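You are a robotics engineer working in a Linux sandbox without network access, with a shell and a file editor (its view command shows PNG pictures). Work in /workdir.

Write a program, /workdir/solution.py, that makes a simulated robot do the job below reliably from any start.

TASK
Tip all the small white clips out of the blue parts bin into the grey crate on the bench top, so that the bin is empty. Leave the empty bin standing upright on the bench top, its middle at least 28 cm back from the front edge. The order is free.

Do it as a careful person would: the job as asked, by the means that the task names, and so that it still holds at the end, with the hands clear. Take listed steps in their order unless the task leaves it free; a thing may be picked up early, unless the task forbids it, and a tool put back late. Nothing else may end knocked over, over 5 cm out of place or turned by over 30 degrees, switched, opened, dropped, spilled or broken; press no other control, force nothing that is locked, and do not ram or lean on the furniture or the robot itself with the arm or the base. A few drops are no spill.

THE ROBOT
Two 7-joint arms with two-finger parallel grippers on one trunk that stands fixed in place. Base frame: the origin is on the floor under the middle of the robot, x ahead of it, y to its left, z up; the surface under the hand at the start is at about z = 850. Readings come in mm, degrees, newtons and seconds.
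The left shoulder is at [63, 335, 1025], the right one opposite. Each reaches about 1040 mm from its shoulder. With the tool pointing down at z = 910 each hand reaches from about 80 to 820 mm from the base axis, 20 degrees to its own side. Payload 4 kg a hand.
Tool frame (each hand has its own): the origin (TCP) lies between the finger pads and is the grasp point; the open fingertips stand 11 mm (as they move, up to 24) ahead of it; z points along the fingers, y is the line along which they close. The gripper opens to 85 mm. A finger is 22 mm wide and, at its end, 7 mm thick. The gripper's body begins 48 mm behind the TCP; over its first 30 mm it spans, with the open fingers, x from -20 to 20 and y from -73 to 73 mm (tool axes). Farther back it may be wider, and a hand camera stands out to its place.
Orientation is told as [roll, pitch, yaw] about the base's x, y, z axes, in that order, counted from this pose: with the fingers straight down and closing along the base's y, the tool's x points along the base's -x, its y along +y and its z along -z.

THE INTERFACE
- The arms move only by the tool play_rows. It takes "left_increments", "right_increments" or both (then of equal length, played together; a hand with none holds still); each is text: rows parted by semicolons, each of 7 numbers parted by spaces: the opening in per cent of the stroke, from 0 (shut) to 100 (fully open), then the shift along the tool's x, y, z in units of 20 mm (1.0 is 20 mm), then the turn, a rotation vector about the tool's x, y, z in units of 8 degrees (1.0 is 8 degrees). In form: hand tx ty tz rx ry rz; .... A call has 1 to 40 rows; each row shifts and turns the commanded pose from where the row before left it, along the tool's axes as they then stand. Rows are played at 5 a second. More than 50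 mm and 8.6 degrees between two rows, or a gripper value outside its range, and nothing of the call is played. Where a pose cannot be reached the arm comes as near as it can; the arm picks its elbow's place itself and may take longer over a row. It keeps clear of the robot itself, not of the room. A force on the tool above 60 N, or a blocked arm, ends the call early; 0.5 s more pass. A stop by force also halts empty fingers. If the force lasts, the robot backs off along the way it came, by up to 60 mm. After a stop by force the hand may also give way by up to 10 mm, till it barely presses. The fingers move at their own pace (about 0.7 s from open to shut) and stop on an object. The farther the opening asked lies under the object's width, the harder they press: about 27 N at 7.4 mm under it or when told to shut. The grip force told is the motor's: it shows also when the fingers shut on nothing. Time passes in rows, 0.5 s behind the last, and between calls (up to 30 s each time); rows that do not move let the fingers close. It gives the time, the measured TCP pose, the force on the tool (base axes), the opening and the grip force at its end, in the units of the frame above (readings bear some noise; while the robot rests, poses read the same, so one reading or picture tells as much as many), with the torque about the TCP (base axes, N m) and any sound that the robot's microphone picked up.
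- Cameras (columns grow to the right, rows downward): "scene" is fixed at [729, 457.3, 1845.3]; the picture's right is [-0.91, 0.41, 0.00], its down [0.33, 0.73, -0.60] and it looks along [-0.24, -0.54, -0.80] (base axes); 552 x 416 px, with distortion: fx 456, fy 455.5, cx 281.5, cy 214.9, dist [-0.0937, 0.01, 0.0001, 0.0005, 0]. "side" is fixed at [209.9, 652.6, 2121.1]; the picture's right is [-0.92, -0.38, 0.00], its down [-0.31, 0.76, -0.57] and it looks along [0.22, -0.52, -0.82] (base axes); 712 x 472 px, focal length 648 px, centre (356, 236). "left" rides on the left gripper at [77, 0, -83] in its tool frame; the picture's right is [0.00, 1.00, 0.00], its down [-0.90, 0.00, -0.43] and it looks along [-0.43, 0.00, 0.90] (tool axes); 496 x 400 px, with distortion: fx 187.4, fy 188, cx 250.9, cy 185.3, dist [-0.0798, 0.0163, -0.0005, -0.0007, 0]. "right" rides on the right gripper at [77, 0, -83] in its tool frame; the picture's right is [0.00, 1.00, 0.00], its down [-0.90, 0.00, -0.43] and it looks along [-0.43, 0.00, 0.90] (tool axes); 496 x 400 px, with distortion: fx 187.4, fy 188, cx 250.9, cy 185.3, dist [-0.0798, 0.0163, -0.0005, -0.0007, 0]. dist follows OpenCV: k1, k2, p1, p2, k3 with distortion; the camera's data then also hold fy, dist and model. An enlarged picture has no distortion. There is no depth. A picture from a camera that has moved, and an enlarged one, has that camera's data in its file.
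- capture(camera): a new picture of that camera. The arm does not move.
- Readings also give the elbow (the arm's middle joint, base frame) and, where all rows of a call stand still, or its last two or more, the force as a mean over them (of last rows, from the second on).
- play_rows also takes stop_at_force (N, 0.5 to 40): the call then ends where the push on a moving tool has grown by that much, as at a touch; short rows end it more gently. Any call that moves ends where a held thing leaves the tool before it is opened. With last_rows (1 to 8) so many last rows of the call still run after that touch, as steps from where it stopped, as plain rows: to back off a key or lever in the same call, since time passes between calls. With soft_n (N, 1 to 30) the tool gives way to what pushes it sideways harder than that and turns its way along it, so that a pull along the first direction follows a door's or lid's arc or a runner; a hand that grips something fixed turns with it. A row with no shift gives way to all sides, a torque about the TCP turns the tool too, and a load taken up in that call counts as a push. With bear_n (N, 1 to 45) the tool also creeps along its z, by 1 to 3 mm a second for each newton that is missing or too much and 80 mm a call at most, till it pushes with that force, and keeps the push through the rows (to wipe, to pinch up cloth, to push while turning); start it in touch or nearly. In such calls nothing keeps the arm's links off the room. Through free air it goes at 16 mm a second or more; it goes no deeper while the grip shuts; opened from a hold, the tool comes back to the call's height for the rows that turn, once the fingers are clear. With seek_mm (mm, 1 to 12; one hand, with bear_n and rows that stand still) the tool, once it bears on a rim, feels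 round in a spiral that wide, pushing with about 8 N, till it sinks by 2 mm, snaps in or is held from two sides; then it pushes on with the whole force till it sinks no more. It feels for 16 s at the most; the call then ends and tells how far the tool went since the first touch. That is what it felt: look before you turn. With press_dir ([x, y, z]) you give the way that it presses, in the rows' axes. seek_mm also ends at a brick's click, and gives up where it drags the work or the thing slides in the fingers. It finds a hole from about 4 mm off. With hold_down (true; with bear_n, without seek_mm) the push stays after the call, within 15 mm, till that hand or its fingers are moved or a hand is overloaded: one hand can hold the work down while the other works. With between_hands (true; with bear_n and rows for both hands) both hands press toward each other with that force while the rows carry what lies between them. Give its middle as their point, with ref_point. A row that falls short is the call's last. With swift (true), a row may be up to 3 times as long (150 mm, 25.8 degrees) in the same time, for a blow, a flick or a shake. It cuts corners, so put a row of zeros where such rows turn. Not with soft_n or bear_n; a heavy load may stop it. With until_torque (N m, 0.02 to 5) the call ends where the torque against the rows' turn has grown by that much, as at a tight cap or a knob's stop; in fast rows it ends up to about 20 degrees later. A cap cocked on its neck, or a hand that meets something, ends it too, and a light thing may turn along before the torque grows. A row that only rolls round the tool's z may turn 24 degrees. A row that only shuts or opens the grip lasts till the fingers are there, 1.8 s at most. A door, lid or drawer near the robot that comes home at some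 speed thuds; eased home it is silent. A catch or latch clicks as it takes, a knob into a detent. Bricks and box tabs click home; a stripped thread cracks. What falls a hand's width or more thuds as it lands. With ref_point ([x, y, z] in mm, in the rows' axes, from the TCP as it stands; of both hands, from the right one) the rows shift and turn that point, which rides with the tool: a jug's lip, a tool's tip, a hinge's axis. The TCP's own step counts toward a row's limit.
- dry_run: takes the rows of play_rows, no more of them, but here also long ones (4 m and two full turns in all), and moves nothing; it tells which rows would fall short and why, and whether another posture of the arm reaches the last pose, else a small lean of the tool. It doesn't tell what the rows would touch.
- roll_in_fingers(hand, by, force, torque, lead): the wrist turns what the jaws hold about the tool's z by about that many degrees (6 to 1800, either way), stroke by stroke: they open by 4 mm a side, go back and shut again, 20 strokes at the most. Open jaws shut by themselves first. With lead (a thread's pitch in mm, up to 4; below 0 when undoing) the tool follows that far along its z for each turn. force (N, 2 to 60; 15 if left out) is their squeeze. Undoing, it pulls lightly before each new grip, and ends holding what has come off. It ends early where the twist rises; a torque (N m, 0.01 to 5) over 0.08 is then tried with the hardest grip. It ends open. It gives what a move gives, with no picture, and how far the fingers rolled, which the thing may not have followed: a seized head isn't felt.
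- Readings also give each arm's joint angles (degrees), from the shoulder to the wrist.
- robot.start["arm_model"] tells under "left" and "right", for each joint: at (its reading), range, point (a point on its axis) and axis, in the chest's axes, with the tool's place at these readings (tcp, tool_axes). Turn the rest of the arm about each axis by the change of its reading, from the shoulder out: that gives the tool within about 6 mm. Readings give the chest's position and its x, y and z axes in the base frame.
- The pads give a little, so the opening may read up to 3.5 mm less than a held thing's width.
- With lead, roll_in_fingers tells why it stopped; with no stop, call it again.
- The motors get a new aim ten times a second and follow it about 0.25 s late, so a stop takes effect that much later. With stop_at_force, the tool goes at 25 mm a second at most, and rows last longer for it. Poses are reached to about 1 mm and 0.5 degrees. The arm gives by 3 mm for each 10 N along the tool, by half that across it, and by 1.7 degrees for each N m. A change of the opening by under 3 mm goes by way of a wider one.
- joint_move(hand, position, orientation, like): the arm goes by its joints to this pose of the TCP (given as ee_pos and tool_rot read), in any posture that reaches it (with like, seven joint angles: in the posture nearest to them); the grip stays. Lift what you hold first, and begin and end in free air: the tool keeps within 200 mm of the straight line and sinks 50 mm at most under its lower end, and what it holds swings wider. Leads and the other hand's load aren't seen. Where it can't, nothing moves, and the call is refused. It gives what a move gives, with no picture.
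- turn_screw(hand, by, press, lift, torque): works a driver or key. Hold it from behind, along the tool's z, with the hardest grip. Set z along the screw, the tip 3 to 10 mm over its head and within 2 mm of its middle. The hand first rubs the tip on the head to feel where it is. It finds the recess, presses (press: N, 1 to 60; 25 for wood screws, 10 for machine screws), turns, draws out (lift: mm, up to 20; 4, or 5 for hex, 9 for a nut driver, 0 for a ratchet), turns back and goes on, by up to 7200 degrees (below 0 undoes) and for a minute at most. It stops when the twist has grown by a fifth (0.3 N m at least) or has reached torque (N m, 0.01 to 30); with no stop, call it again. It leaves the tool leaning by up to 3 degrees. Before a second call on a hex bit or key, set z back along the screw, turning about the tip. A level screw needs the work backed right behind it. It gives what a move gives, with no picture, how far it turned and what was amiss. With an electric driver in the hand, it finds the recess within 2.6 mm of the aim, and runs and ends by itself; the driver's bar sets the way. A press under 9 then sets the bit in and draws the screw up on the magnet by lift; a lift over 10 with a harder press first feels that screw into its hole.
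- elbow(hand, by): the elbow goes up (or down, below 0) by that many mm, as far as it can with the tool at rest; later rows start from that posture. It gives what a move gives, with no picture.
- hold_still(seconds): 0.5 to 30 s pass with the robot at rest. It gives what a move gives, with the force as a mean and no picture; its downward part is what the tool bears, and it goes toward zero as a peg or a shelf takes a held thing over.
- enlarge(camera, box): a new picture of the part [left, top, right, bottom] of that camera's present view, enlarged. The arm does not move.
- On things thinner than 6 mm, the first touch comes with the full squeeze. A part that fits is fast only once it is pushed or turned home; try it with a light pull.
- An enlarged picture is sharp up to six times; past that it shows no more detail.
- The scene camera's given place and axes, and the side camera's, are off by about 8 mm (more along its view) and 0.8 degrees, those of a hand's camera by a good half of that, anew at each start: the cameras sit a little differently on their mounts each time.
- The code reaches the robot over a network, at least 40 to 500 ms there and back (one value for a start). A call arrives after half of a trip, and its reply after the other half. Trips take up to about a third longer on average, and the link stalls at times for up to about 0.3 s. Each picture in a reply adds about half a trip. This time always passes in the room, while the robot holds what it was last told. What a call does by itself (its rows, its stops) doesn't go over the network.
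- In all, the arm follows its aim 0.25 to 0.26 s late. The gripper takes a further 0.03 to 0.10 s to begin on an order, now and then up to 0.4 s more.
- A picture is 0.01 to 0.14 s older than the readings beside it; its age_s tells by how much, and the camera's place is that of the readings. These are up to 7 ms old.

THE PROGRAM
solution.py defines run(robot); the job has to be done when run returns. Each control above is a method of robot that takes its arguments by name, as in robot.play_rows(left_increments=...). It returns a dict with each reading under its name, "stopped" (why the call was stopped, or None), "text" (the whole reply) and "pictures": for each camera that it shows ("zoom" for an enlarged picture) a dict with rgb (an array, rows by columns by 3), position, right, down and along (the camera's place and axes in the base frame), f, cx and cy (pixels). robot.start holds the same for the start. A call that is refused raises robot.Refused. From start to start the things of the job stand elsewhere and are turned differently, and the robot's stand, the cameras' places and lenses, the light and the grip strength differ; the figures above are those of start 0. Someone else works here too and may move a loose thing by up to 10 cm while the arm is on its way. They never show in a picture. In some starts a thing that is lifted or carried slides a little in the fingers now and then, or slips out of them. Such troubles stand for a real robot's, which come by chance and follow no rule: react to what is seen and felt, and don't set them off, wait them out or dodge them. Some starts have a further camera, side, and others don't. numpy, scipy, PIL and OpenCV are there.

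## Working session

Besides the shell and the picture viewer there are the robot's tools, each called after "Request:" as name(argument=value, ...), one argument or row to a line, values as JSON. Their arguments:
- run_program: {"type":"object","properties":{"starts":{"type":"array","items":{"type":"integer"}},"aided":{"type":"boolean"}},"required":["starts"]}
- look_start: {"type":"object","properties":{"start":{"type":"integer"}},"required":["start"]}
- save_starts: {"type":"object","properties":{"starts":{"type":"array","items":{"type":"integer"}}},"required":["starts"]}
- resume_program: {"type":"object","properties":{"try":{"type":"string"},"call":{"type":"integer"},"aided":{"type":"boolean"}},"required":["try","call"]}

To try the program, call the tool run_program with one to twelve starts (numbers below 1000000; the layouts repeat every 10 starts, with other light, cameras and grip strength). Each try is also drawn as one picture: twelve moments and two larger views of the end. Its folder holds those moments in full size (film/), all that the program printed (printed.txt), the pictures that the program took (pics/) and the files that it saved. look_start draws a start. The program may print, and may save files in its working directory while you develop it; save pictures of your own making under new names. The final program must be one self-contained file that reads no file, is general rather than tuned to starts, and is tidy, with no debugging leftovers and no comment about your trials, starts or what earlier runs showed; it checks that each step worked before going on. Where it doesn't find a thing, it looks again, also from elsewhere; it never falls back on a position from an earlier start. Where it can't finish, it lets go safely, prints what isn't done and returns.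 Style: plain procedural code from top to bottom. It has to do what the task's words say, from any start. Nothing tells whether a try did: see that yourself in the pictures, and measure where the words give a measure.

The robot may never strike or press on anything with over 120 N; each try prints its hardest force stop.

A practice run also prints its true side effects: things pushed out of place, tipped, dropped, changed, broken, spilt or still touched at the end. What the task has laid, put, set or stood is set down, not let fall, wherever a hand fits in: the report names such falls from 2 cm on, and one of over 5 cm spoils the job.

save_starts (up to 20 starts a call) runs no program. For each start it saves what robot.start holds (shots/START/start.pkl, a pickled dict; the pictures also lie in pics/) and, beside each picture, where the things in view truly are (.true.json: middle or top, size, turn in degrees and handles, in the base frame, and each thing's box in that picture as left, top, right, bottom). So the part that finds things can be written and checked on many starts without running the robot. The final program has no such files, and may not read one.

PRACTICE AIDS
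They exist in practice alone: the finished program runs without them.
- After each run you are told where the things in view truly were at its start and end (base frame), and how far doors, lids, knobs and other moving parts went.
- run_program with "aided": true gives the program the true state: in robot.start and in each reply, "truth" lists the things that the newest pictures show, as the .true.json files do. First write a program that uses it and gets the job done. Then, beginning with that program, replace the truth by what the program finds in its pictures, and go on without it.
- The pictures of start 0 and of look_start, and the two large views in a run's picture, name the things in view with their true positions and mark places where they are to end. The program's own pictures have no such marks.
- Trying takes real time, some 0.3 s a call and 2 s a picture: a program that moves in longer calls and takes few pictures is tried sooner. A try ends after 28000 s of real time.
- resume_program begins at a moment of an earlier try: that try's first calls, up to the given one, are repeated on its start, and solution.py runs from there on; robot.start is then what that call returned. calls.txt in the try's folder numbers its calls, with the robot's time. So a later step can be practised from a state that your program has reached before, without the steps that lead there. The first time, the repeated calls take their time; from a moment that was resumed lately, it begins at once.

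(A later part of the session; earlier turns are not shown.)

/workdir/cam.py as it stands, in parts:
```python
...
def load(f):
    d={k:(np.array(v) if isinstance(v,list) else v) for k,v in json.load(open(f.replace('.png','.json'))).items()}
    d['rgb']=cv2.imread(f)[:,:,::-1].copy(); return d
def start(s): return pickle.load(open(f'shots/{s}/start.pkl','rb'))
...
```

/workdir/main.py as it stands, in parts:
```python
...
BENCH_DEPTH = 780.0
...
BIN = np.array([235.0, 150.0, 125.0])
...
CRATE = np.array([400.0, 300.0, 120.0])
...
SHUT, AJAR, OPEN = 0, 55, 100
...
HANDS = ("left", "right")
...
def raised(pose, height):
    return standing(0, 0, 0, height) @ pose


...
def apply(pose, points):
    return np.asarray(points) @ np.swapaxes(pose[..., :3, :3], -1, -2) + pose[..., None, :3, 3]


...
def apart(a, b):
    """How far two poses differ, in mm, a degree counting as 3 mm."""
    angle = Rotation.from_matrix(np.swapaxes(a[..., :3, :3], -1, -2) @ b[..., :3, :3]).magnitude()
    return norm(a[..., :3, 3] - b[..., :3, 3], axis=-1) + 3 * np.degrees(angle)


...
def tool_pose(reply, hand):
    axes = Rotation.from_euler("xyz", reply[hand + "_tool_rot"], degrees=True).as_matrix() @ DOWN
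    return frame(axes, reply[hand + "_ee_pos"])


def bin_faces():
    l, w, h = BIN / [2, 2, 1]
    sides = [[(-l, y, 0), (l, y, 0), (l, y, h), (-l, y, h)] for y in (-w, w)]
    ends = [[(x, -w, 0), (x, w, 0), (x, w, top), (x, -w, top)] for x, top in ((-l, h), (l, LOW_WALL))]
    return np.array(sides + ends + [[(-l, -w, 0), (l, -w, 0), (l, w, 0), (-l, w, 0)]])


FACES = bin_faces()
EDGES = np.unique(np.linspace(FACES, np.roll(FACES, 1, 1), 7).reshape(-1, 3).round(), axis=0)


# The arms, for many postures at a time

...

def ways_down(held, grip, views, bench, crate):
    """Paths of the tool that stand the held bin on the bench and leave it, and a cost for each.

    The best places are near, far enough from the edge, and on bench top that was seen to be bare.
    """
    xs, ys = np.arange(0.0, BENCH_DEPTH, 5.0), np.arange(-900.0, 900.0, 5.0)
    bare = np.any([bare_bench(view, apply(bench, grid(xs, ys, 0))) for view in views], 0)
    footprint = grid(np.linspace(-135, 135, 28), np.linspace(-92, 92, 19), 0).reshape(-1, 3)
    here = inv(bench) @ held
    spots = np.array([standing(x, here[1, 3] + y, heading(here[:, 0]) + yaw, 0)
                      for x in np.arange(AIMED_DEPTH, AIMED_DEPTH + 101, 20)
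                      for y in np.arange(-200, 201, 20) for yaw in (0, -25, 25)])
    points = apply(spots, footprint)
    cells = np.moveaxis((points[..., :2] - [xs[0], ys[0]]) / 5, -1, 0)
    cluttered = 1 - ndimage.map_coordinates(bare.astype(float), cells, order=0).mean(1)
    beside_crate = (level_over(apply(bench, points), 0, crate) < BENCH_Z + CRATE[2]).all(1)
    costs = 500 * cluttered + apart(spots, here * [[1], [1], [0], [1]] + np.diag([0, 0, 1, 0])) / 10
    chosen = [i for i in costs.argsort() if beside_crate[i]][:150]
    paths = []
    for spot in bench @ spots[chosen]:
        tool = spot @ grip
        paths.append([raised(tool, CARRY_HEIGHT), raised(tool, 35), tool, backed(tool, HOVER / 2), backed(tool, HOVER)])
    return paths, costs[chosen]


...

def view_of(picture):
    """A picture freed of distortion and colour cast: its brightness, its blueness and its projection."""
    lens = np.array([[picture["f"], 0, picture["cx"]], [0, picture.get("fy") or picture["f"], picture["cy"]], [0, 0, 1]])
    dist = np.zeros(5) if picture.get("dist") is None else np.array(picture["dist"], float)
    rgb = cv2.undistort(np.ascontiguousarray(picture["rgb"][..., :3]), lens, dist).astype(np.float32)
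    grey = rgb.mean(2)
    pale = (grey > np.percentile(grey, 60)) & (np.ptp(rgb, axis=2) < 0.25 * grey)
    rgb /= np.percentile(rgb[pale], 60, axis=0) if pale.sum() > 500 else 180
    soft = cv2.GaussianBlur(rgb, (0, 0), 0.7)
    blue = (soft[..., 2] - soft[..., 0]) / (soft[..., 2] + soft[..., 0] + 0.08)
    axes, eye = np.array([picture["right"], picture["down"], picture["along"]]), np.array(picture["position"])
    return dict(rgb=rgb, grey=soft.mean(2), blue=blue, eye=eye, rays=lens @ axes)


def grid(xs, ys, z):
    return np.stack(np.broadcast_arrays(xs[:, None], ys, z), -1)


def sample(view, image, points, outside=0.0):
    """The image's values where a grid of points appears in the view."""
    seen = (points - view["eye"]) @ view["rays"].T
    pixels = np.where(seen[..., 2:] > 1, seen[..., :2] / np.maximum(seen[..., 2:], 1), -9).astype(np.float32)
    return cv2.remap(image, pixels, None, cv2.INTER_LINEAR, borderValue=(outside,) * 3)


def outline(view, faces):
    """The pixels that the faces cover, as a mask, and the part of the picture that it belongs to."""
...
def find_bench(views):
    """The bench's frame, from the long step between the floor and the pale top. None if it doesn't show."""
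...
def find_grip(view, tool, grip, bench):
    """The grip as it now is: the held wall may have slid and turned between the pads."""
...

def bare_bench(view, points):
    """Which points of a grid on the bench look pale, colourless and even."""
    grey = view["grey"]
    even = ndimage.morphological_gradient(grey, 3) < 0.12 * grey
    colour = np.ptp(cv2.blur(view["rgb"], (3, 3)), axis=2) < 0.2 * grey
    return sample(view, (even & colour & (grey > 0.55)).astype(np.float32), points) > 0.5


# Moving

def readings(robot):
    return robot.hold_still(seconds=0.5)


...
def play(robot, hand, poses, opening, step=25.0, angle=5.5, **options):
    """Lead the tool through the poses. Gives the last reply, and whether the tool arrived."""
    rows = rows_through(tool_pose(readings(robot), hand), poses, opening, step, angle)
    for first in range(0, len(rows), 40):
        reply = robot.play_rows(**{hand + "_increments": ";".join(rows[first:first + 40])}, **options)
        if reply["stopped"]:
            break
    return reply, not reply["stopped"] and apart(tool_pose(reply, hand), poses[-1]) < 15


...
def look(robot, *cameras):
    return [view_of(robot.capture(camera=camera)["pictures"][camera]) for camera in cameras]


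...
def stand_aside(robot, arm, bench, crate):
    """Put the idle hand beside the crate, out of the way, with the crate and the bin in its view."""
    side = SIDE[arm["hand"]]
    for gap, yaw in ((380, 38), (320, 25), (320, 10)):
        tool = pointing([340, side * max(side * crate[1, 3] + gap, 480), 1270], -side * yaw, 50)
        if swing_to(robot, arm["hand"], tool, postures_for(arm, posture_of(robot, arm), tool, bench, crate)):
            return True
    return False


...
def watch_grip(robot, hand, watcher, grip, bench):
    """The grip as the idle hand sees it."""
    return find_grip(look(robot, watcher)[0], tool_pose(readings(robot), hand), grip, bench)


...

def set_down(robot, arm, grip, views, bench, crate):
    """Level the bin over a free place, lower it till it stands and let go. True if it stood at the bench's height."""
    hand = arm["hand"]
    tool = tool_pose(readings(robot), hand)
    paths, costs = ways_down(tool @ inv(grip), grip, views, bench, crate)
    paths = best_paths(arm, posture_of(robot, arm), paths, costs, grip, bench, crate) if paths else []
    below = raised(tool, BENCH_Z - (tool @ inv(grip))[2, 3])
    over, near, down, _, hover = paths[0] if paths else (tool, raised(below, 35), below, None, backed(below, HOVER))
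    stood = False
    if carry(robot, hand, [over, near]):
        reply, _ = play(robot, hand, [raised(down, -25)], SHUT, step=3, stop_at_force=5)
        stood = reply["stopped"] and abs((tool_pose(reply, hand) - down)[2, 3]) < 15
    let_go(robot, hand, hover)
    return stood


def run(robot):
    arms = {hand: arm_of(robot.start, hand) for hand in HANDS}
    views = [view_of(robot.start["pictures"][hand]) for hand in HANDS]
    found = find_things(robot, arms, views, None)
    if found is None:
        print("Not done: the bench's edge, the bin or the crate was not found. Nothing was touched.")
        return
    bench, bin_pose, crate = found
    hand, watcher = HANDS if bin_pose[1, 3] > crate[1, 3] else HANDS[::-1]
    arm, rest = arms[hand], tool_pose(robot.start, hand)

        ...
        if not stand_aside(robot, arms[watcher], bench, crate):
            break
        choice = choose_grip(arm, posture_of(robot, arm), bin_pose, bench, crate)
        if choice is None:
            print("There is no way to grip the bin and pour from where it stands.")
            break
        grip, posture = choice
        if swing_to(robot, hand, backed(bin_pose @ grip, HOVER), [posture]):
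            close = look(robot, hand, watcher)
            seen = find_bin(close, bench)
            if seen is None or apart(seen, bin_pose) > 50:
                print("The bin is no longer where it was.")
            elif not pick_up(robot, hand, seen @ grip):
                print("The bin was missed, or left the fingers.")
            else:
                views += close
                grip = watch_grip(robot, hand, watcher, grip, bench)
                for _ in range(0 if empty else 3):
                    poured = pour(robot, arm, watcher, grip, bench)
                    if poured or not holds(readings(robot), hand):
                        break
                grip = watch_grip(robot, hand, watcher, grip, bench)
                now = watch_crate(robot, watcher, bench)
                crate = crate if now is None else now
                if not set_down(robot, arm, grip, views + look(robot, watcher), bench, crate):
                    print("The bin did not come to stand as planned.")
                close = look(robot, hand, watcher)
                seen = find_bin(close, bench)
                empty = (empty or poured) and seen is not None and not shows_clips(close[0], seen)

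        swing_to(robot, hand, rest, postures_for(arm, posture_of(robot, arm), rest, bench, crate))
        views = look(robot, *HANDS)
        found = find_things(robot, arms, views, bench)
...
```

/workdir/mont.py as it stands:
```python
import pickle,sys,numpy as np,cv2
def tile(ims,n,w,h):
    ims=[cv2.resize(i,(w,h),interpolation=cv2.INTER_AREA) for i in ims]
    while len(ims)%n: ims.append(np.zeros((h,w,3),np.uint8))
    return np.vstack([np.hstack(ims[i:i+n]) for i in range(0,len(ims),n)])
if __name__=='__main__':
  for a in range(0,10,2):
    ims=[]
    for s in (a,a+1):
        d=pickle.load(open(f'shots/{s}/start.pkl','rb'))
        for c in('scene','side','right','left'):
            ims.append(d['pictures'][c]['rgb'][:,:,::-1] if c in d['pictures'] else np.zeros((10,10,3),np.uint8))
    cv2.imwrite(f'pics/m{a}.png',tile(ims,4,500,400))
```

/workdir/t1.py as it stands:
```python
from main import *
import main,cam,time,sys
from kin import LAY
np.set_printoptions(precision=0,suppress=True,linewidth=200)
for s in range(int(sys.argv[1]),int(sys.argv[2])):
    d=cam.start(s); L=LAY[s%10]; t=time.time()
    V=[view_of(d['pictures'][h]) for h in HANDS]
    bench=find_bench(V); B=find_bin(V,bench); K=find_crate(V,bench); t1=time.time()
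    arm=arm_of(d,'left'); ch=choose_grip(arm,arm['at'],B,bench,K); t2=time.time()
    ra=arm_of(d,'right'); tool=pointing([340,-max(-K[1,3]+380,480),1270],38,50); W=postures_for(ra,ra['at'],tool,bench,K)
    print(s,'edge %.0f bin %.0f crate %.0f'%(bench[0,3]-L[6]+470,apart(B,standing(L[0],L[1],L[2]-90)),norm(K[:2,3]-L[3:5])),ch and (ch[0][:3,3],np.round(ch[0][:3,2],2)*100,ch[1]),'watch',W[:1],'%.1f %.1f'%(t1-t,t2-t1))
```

View /workdir/runs/006_start0/film.png

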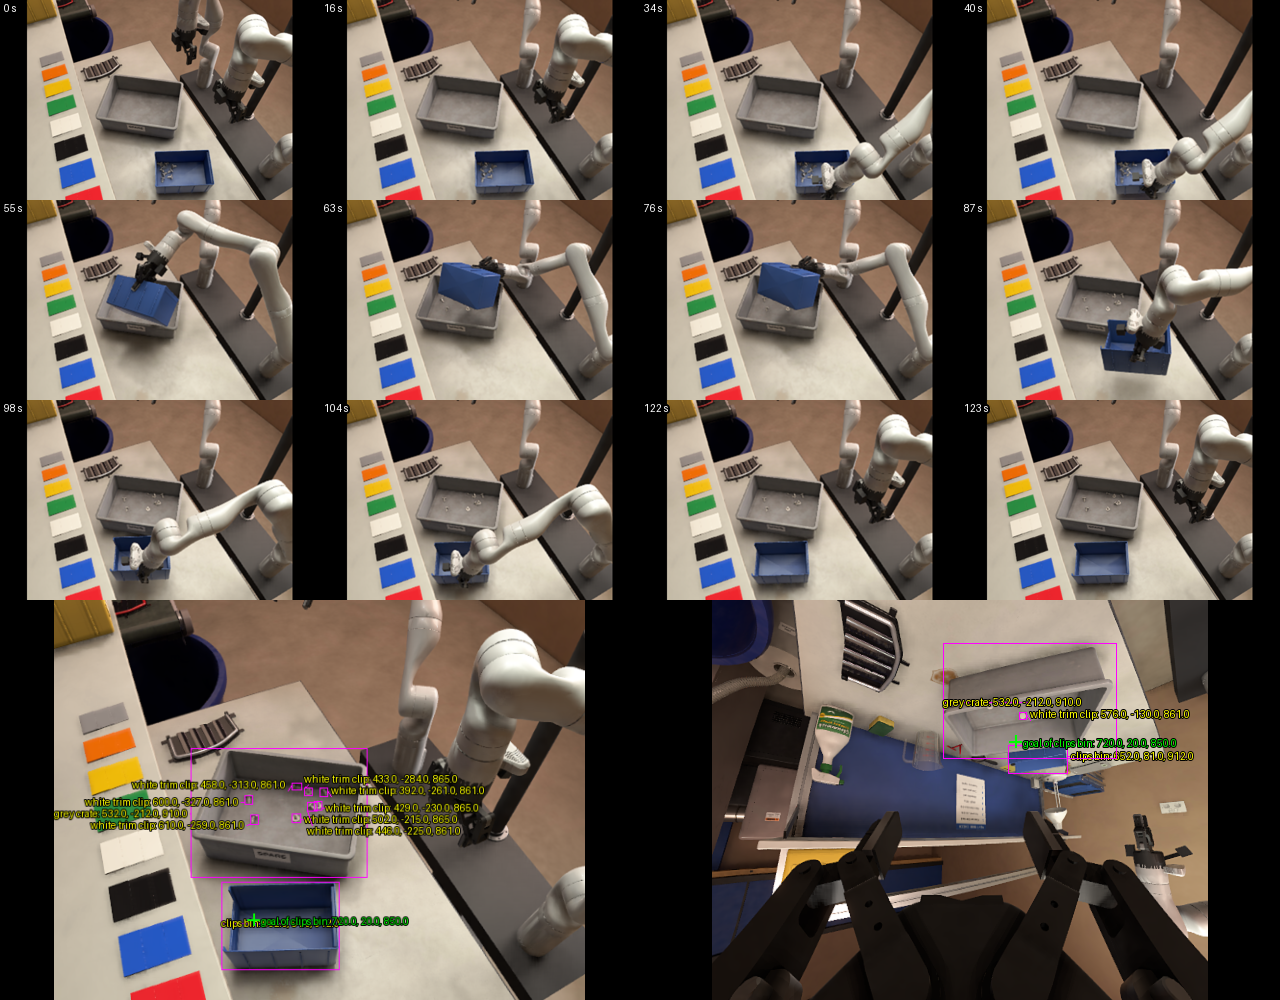

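```bash
cd /workdir && cat > v1.py <<'E'
from main import *
import pickle,sys
from mont import tile
D=pickle.load(open(sys.argv[1]+'/shots.pkl','rb')); ims=[]
print(D['shots'][0]['keys'])
for i,s in enumerate(D['shots']):
    for c,p in s['pics'].items():
        if len(sys.argv)>2 and str(i) not in sys.argv[2:]: continue
        im=p['rgb'][:,:,::-1].copy(); cv2.putText(im,'%d %s %s'%(i,c,s['stage']),(5,15),0,0.5,(0,255,255),1); ims.append(im)
cv2.imwrite('pics/v.png',tile(ims,4,496,400))
E
python3 v1.py runs/006_start0 0 1 2 4 5 8 11 14
```

```text
['stopped', 'text', 'taken', 'truth', 'pictures']
```

View /workdir/pics/v.png

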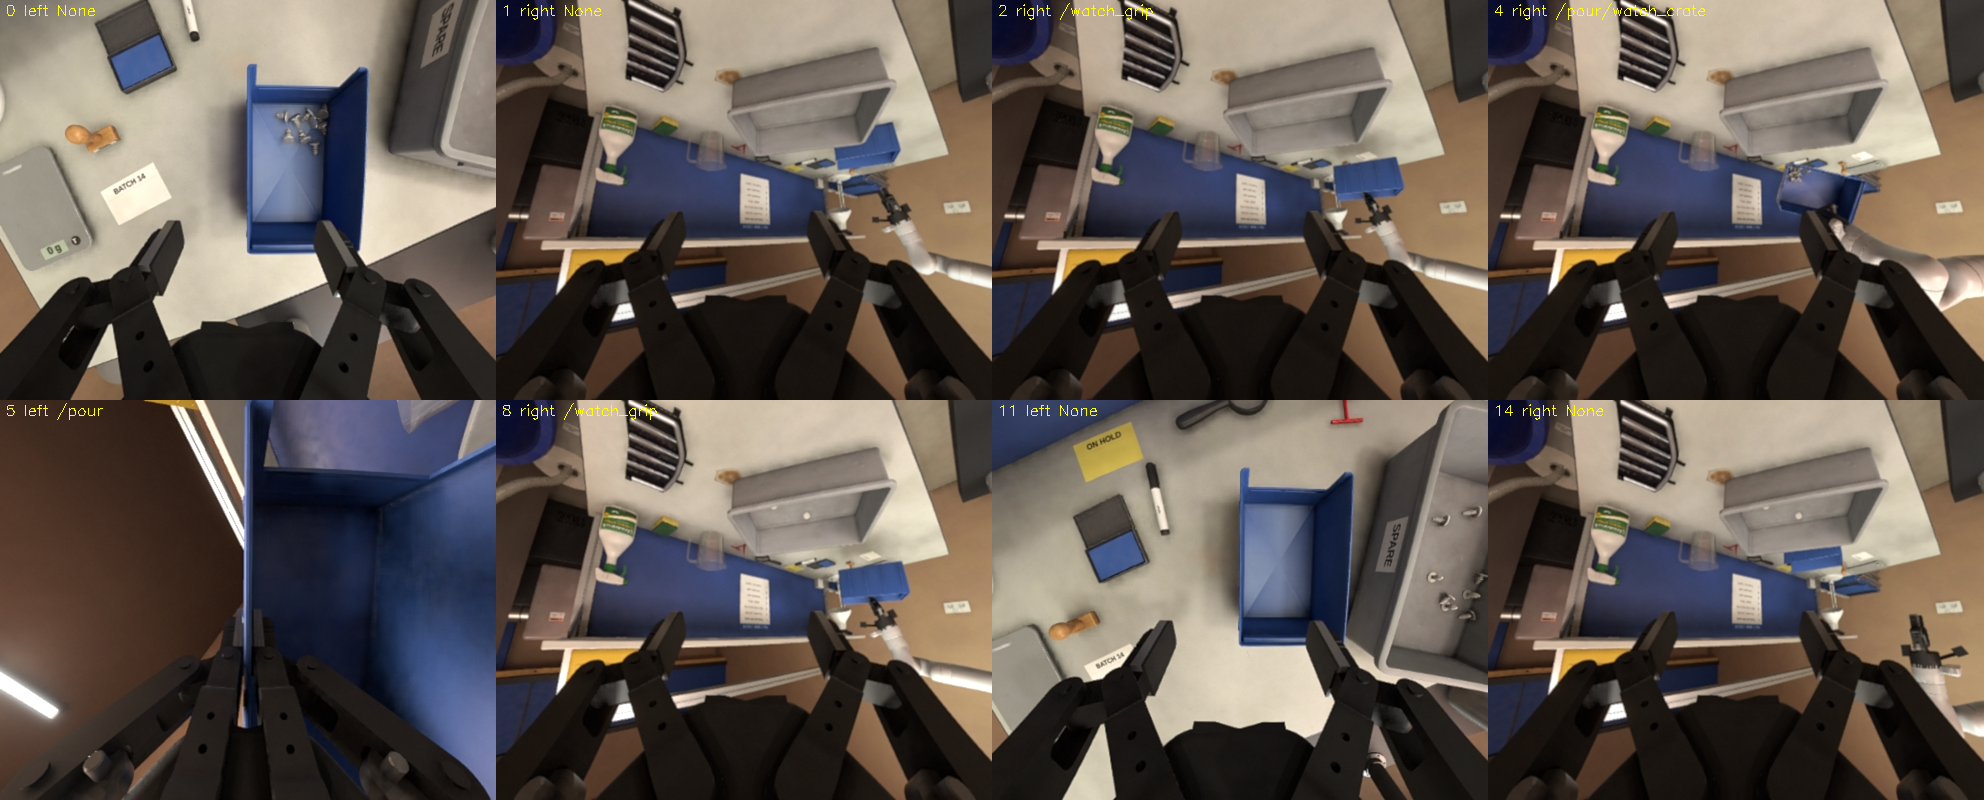

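```bash
cd /workdir && cat > v2.py <<'E'
from main import *
import pickle,sys
from mont import tile
np.set_printoptions(precision=2,suppress=True,linewidth=200)
D=pickle.load(open(sys.argv[1]+'/shots.pkl','rb'))
def white(p):
    rgb=p['rgb'].astype(float); grey=rgb.mean(2); pale=(grey>np.percentile(grey,60))&(np.ptp(rgb,axis=2)<0.25*grey); return pale.sum(),np.percentile(rgb[pale],60,axis=0)
print('start',white(D['start']['pictures']['left']),white(D['start']['pictures']['right']))
for i,s in enumerate(D['shots']):
    for c,p in s['pics'].items(): print(i,c,white(p),p['rgb'][370:395,230:270].mean())
V=[view_of(D['start']['pictures'][h]) for h in HANDS]; bench=find_bench(V)
V+=[view_of(list(D['shots'][i]['pics'].values())[0]) for i in(0,1,10)]
xs, ys = np.arange(0.0, BENCH_DEPTH, 5.0), np.arange(-900.0, 900.0, 5.0); P=apply(bench,grid(xs,ys,0))
ims=[]; M=[bare_bench(v,P) for v in V]
for v,m in zip(V+[V[0]],M+[np.any(M,0)]):
    im=(np.clip(sample(v,v['rgb'],P),0,1.3)*190).astype(np.uint8)[:,:,::-1].copy(); im[~m]=im[~m]*[.5,.5,1]+[0,0,0]; im[...,2][~m]=np.maximum(im[...,2][~m],140); ims.append(im[::-1,::-1])
cv2.imwrite('pics/v.png',tile(ims,2,900,390))
E
python3 v2.py runs/006_start0
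```

```text
start (np.int64(66658), array([183., 173., 154.])) (np.int64(58237), array([202., 191., 170.]))
0 left (np.int64(76895), array([206., 195., 174.])) 19.601333333333333
1 right (np.int64(50667), array([186., 172., 152.])) 11.552333333333333
2 right (np.int64(51662), array([187., 173., 153.])) 11.771666666666667
3 right (np.int64(51745), array([191., 176., 156.])) 12.108333333333333
4 right (np.int64(51583), array([204., 189., 167.])) 13.876666666666667
5 left (np.int64(12821), array([141., 132., 136.])) 13.967666666666666
6 left (np.int64(12550), array([141., 133., 136.])) 13.783
7 left (np.int64(12712), array([137., 128., 132.])) 13.236333333333333
8 right (np.int64(52145), array([207., 191., 169.])) 14.119666666666667
9 right (np.int64(51586), array([180., 166., 147.])) 10.817333333333334
10 right (np.int64(51795), array([186., 171., 152.])) 11.551666666666666
11 left (np.int64(74351), array([182., 172., 152.])) 18.962333333333333
12 right (np.int64(51344), array([193., 178., 158.])) 12.376666666666667
13 left (np.int64(68378), array([218., 206., 183.])) 31.057333333333332
14 right (np.int64(51252), array([195., 180., 159.])) 12.534
```

View /workdir/pics/v.png

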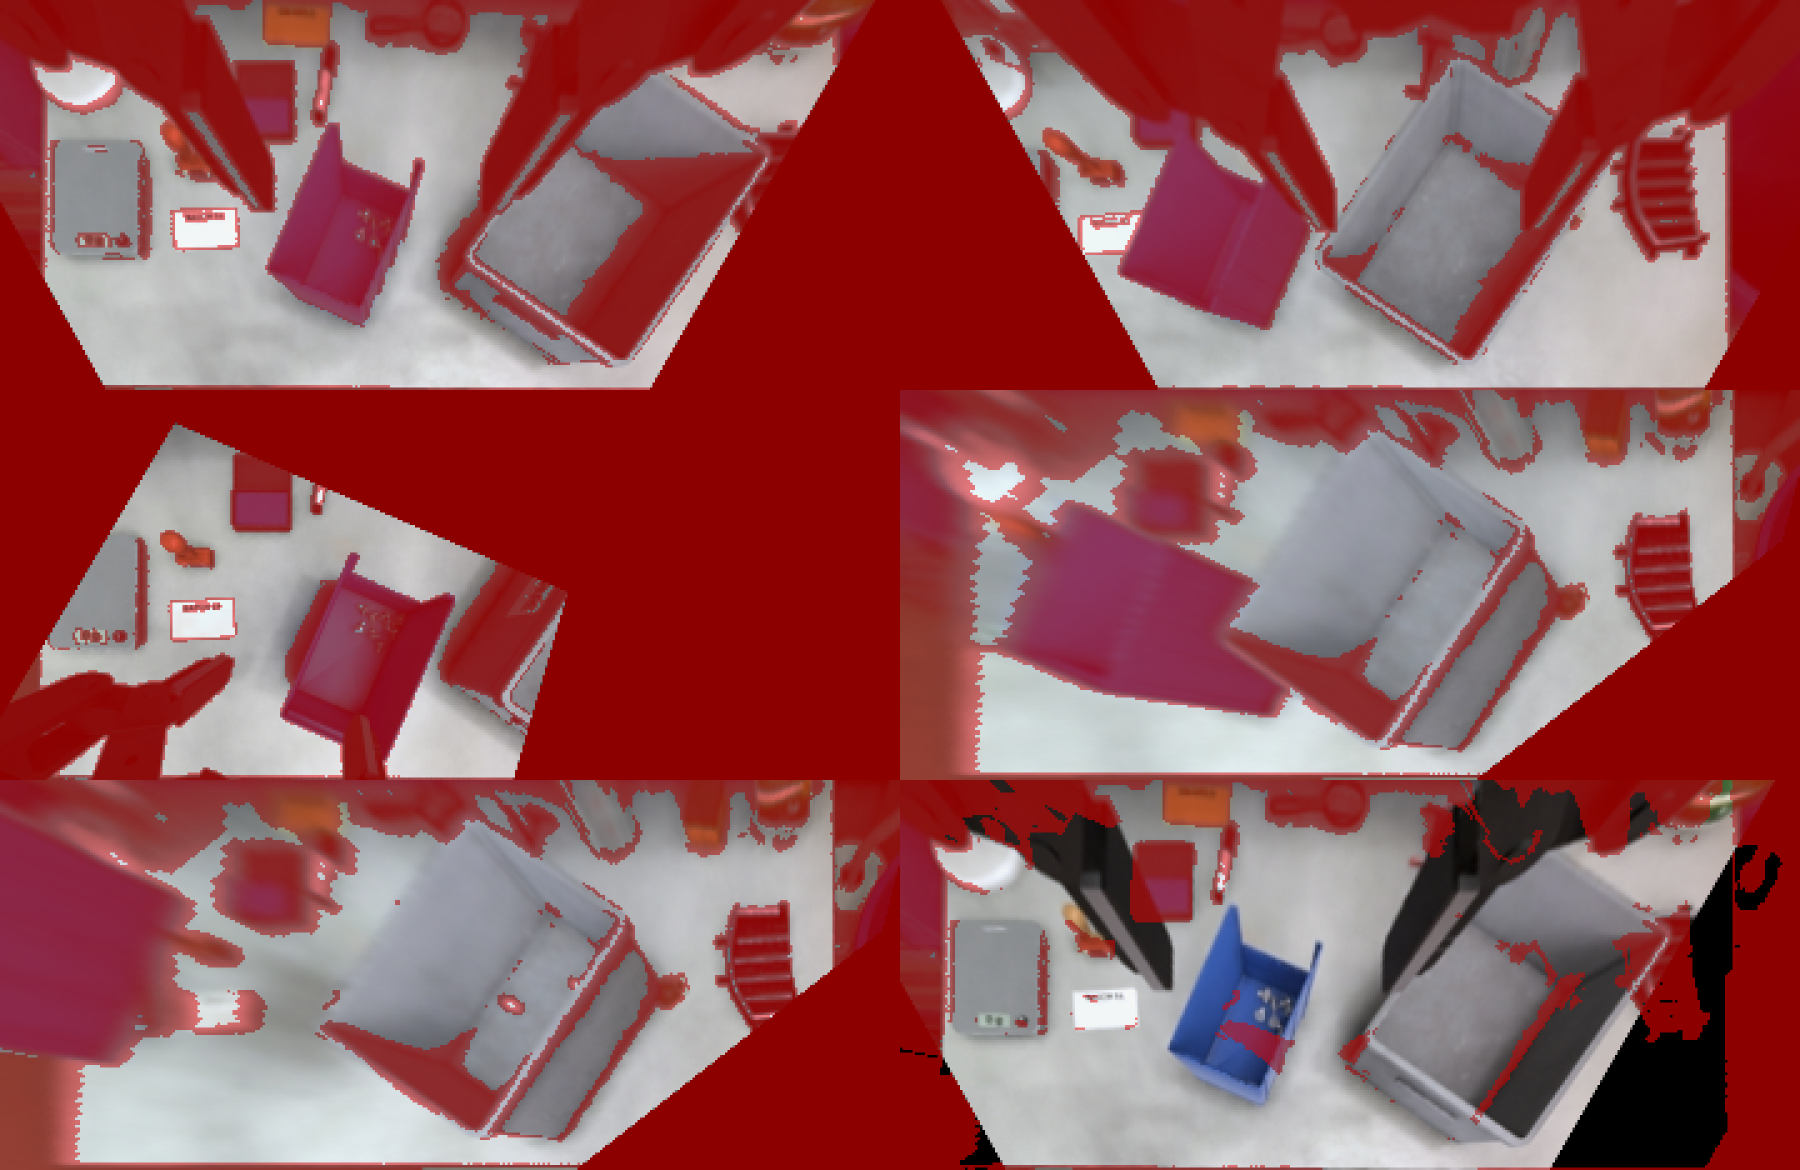

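```bash
cd /workdir && python3 - <<'E'
s=open('main.py').read()
def rep(a,b,n=1):
    global s
    assert s.count(a)>=1,a
    s=s.replace(a,b)
rep('''def view_of(picture):
    """A picture freed of distortion and colour cast: its brightness, its blueness and its projection."""
''','''def view_of(picture, first):
    """A picture's brightness, blueness and projection, without distortion or the cast of its camera's first one."""
    colours = first["rgb"][..., :3].reshape(-1, 3).astype(np.float32)
    bright = colours[colours.mean(1) > np.percentile(colours.mean(1), 70)]
''')
rep('''    grey = rgb.mean(2)
    pale = (grey > np.percentile(grey, 60)) & (np.ptp(rgb, axis=2) < 0.25 * grey)
    rgb /= np.percentile(rgb[pale], 60, axis=0) if pale.sum() > 500 else 180
''','''    rgb /= np.median(bright / bright.mean(1, keepdims=True), axis=0)
    rgb /= np.percentile(rgb.mean(2), 84)
''')
rep('''view_of(robot.capture(camera=camera)["pictures"][camera]) for camera in cameras]''','''view_of(robot.capture(camera=c)["pictures"][c], robot.start["pictures"][c]) for c in cameras]''')
rep('''view_of(robot.start["pictures"][hand]) for hand in HANDS]''','''view_of(robot.start["pictures"][hand], robot.start["pictures"][hand]) for hand in HANDS]''')
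# free space
rep('''def ways_down(held, grip, views, bench, crate):''','''def ways_down(held, grip, bare, bench, crate):''')
rep('''    xs, ys = np.arange(0.0, BENCH_DEPTH, 5.0), np.arange(-900.0, 900.0, 5.0)
    bare = np.any([bare_bench(view, apply(bench, grid(xs, ys, 0))) for view in views], 0)
    footprint''','''    footprint''')
rep('''(points[..., :2] - [xs[0], ys[0]]) / 5''','''(points - CELLS[0, 0])[..., :2] / CELL''')
rep('''costs = 500 * cluttered + apart(spots, here * [[1], [1], [0], [1]] + np.diag([0, 0, 1, 0])) / 10''','''costs = 300 * cluttered + apart(spots, raised(here, -here[2, 3])) / 10''')
a=s.index('def bare_bench'); b=s.index('# Moving')
s=s[:a]+'''def bare_cells(views, bench, bin_pose, crate):
    """The cells of the bench top that lie under the bin or look pale, colourless and even in some view."""
    points = apply(bench, CELLS)
    bare = (np.abs(apply(inv(bin_pose), points)[..., :2]) < BIN[:2] / 2 + 20).all(-1)
    for view in views:
        grey = view["grey"]
        plain = (ndimage.morphological_gradient(grey, 3) < 0.12 * grey) & (grey > 0.5)
        plain &= np.ptp(cv2.blur(view["rgb"], (3, 3)), axis=2) < 0.2 * grey
        hidden, part = outline(view, apply(crate, FACES * CRATE / BIN))
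        plain[part] &= hidden == 0
        bare |= ndimage.minimum_filter(sample(view, plain.astype(np.float32), points), 3) > 0.5
    return bare


'''+s[b:]
rep('''def grid(xs, ys, z):
    return np.stack(np.broadcast_arrays(xs[:, None], ys, z), -1)


''','')
rep('''def bin_faces():''','''def grid(xs, ys, z):
    return np.stack(np.broadcast_arrays(xs[:, None], ys, z), -1)


def bin_faces():''')
rep('''.reshape(-1, 3).round(), axis=0)
''','''.reshape(-1, 3).round(), axis=0)
CELL = 5.0
CELLS = grid(np.arange(0.0, BENCH_DEPTH, CELL), np.arange(-900.0, 900.0, CELL), 0)
''')
rep('''def set_down(robot, arm, grip, views, bench, crate):''','''def set_down(robot, arm, grip, bare, bench, crate):''')
rep('''grip, views, bench, crate)
    paths = best''','''grip, bare, bench, crate)
    paths = best''')
rep('''                views += close
''','''                bare = bare_cells(views + close[:1], bench, seen, crate)
''')
rep('''grip, views + look(robot, watcher), bench''','''grip, bare, bench''')
rep('''    return find_grip(look(robot, watcher)[0], tool_pose(readings(robot), hand), grip, bench)''','''    look(robot, hand, watcher)
    return grip''')
rep('''        stood = reply["stopped"] and abs(''','''        if reply["stopped"]:
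            touch = tool_pose(reply, hand)
            reply, _ = play(robot, hand, [touch] * 10, SHUT, bear_n=10, press_dir=(-touch[2, :3]).tolist())
        stood = abs(''')
rep('1270], -side * yaw, 50)','1300], -side * yaw, 45)')
open('main.py','w').write(s)
E
sed -i 's/view_of(d\[.pictures.\]\[h\])/view_of(d["pictures"][h],d["pictures"][h])/' t1.py; python3 t1.py 10 30 | cut -c1-200; cat main.py trace.py > solution.py
```

```text
10 edge 4 bin 4 crate 4 (array([ 0., 74., 98.]), array([ 34.,  -0., -94.]), array([ 24.,   3.,  24.,  98., -10.,  62.,  26.])) watch [array([  60.,  -45.,   73.,   69.,    3.,   94., -121.])] 0.8 1.5
11 edge 2 bin 11 crate 4 (array([  0., -74.,  98.]), array([ 34.,   0., -94.]), array([-34.,  28., -81.,  88.,  40.,  72., -39.])) watch [array([  56.,  -44.,   69.,   75.,    1.,   91., -123.])] 0.8 
12 edge 2 bin 4 crate 9 (array([-116.,    0.,  110.]), array([ -0., -64., -77.]), array([-67.,  35., -79.,  95.,  -1.,  58.,  65.])) watch [array([  55.,  -44.,   68.,   77.,    0.,   90., -123.])] 0.
13 edge 8 bin 11 crate 8 (array([-116.,    0.,  110.]), array([ -0., -64., -77.]), array([-71.,  33., -85., 101.,  -4.,  58.,  69.])) watch [array([  61.,  -46.,   74.,   67.,    3.,   96., -121.])] 0
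14 edge 2 bin 19 crate 5 (array([-116.,    0.,  110.]), array([ -0., -64., -77.]), array([-42.,  36., -42.,  72., -17.,  83.,  96.])) watch [array([  51.,  -42.,   64.,   82.,   -2.,   86., -125.])] 0
15 edge -2 bin 7 crate 10 (array([-116.,    0.,   98.]), array([  0.,  34., -94.]), array([-17.,  35., -29.,  56.,  -1.,  83.,  61.])) watch [array([  61.,  -46.,   73.,   68.,    3.,   95., -121.])] 
16 edge 8 bin 14 crate 23 (array([-116.,    0.,  110.]), array([  0.,  64., -77.]), array([ -33.,   67., -100.,   48.,   44.,   91.,   55.])) watch [array([  64.,  -47.,   76.,   63.,    4.,   98., -1
17 edge 6 bin 8 crate 2 (array([ 0., 74., 89.]), array([  -0.,    0., -100.]), array([  4.,  20., -26.,  75.,   8.,  87.,  -6.])) watch [array([  51.,  -42.,   64.,   81.,   -2.,   87., -125.])] 0.8 2
18 edge 4 bin 15 crate 7 (array([ 0., 74., 89.]), array([  -0.,    0., -100.]), array([  1.,  34., -18.,  52.,  10.,  96.,  18.])) watch [array([  46.,  -40.,   58.,   88.,   -5.,   82., -127.])] 1.0 
19 edge -0 bin 13 crate 11 (array([  0.,  74., 110.]), array([ 64.,  -0., -77.]), array([ 17.,  11.,   3., 101., -13.,  29.,  18.])) watch [array([  67.,  -48.,   79.,   58.,    6.,  101., -118.])] 1.
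20 edge 4 bin 8 crate 5 (array([  0., -74.,  98.]), array([ 34.,   0., -94.]), array([-22.,   3., -51.,  99.,   5.,  60.,  -9.])) watch [array([  59.,  -45.,   72.,   71.,    2.,   93., -122.])] 1.1 1
21 edge 6 bin 19 crate 7 (array([  0., -74.,  98.]), array([ 34.,   0., -94.]), array([-32.,  28., -79.,  87.,  41.,  73., -42.])) watch [array([  56.,  -44.,   69.,   74.,    1.,   91., -123.])] 1.0 
22 edge 2 bin 7 crate 4 (array([-116.,    0.,  110.]), array([ -0., -64., -77.]), array([-10.,  14.,  10.,  97., -45.,  74., 104.])) watch [array([  55.,  -44.,   69.,   76.,    0.,   90., -123.])] 1.
23 edge 2 bin 10 crate 10 (array([-116.,    0.,   89.]), array([  -0.,   -0., -100.]), array([ 10.,  23., -22.,  70.,   9.,  89.,  43.])) watch [array([  62.,  -46.,   75.,   65.,    4.,   97., -120.]
24 edge 2 bin 5 crate 10 (array([-116.,    0.,  110.]), array([ -0., -64., -77.]), array([-41.,  36., -43.,  71., -16.,  83.,  96.])) watch [array([  51.,  -42.,   65.,   81.,   -2.,   87., -125.])] 1
25 edge 2 bin 12 crate 2 (array([-116.,    0.,   98.]), array([  0.,  34., -94.]), array([-12.,  33., -14.,  57., -11.,  83.,  65.])) watch [array([  61.,  -46.,   74.,   67.,    3.,   96., -121.])] 0
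26 edge 8 bin 7 crate 9 (array([-116.,    0.,  110.]), array([  0.,  64., -77.]), array([ -35.,   67., -101.,   50.,   44.,   91.,   55.])) watch [array([  60.,  -46.,   73.,   68.,    3.,   95., -121
27 edge 0 bin 9 crate 6 (array([ 0., 74., 89.]), array([  -0.,    0., -100.]), array([  4.,  19., -26.,  76.,   8.,  87.,  -7.])) watch [array([  51.,  -42.,   64.,   82.,   -2.,   86., -125.])] 1.1 2
28 edge 14 bin 25 crate 18 (array([  0., -74.,  98.]), array([-34.,  -0., -94.]), array([  3.,  25.,  28.,  70., -28.,  76.,  57.])) watch [array([  46.,  -40.,   58.,   88.,   -5.,   82., -127.])] 1.
29 edge -6 bin 6 crate 11 (array([  0., -74.,  98.]), array([ 34.,   0., -94.]), array([  3.,  42., -69.,  62.,  51.,  82., -37.])) watch [array([  66.,  -47.,   78.,   59.,    5.,  100., -119.])] 1.0
```

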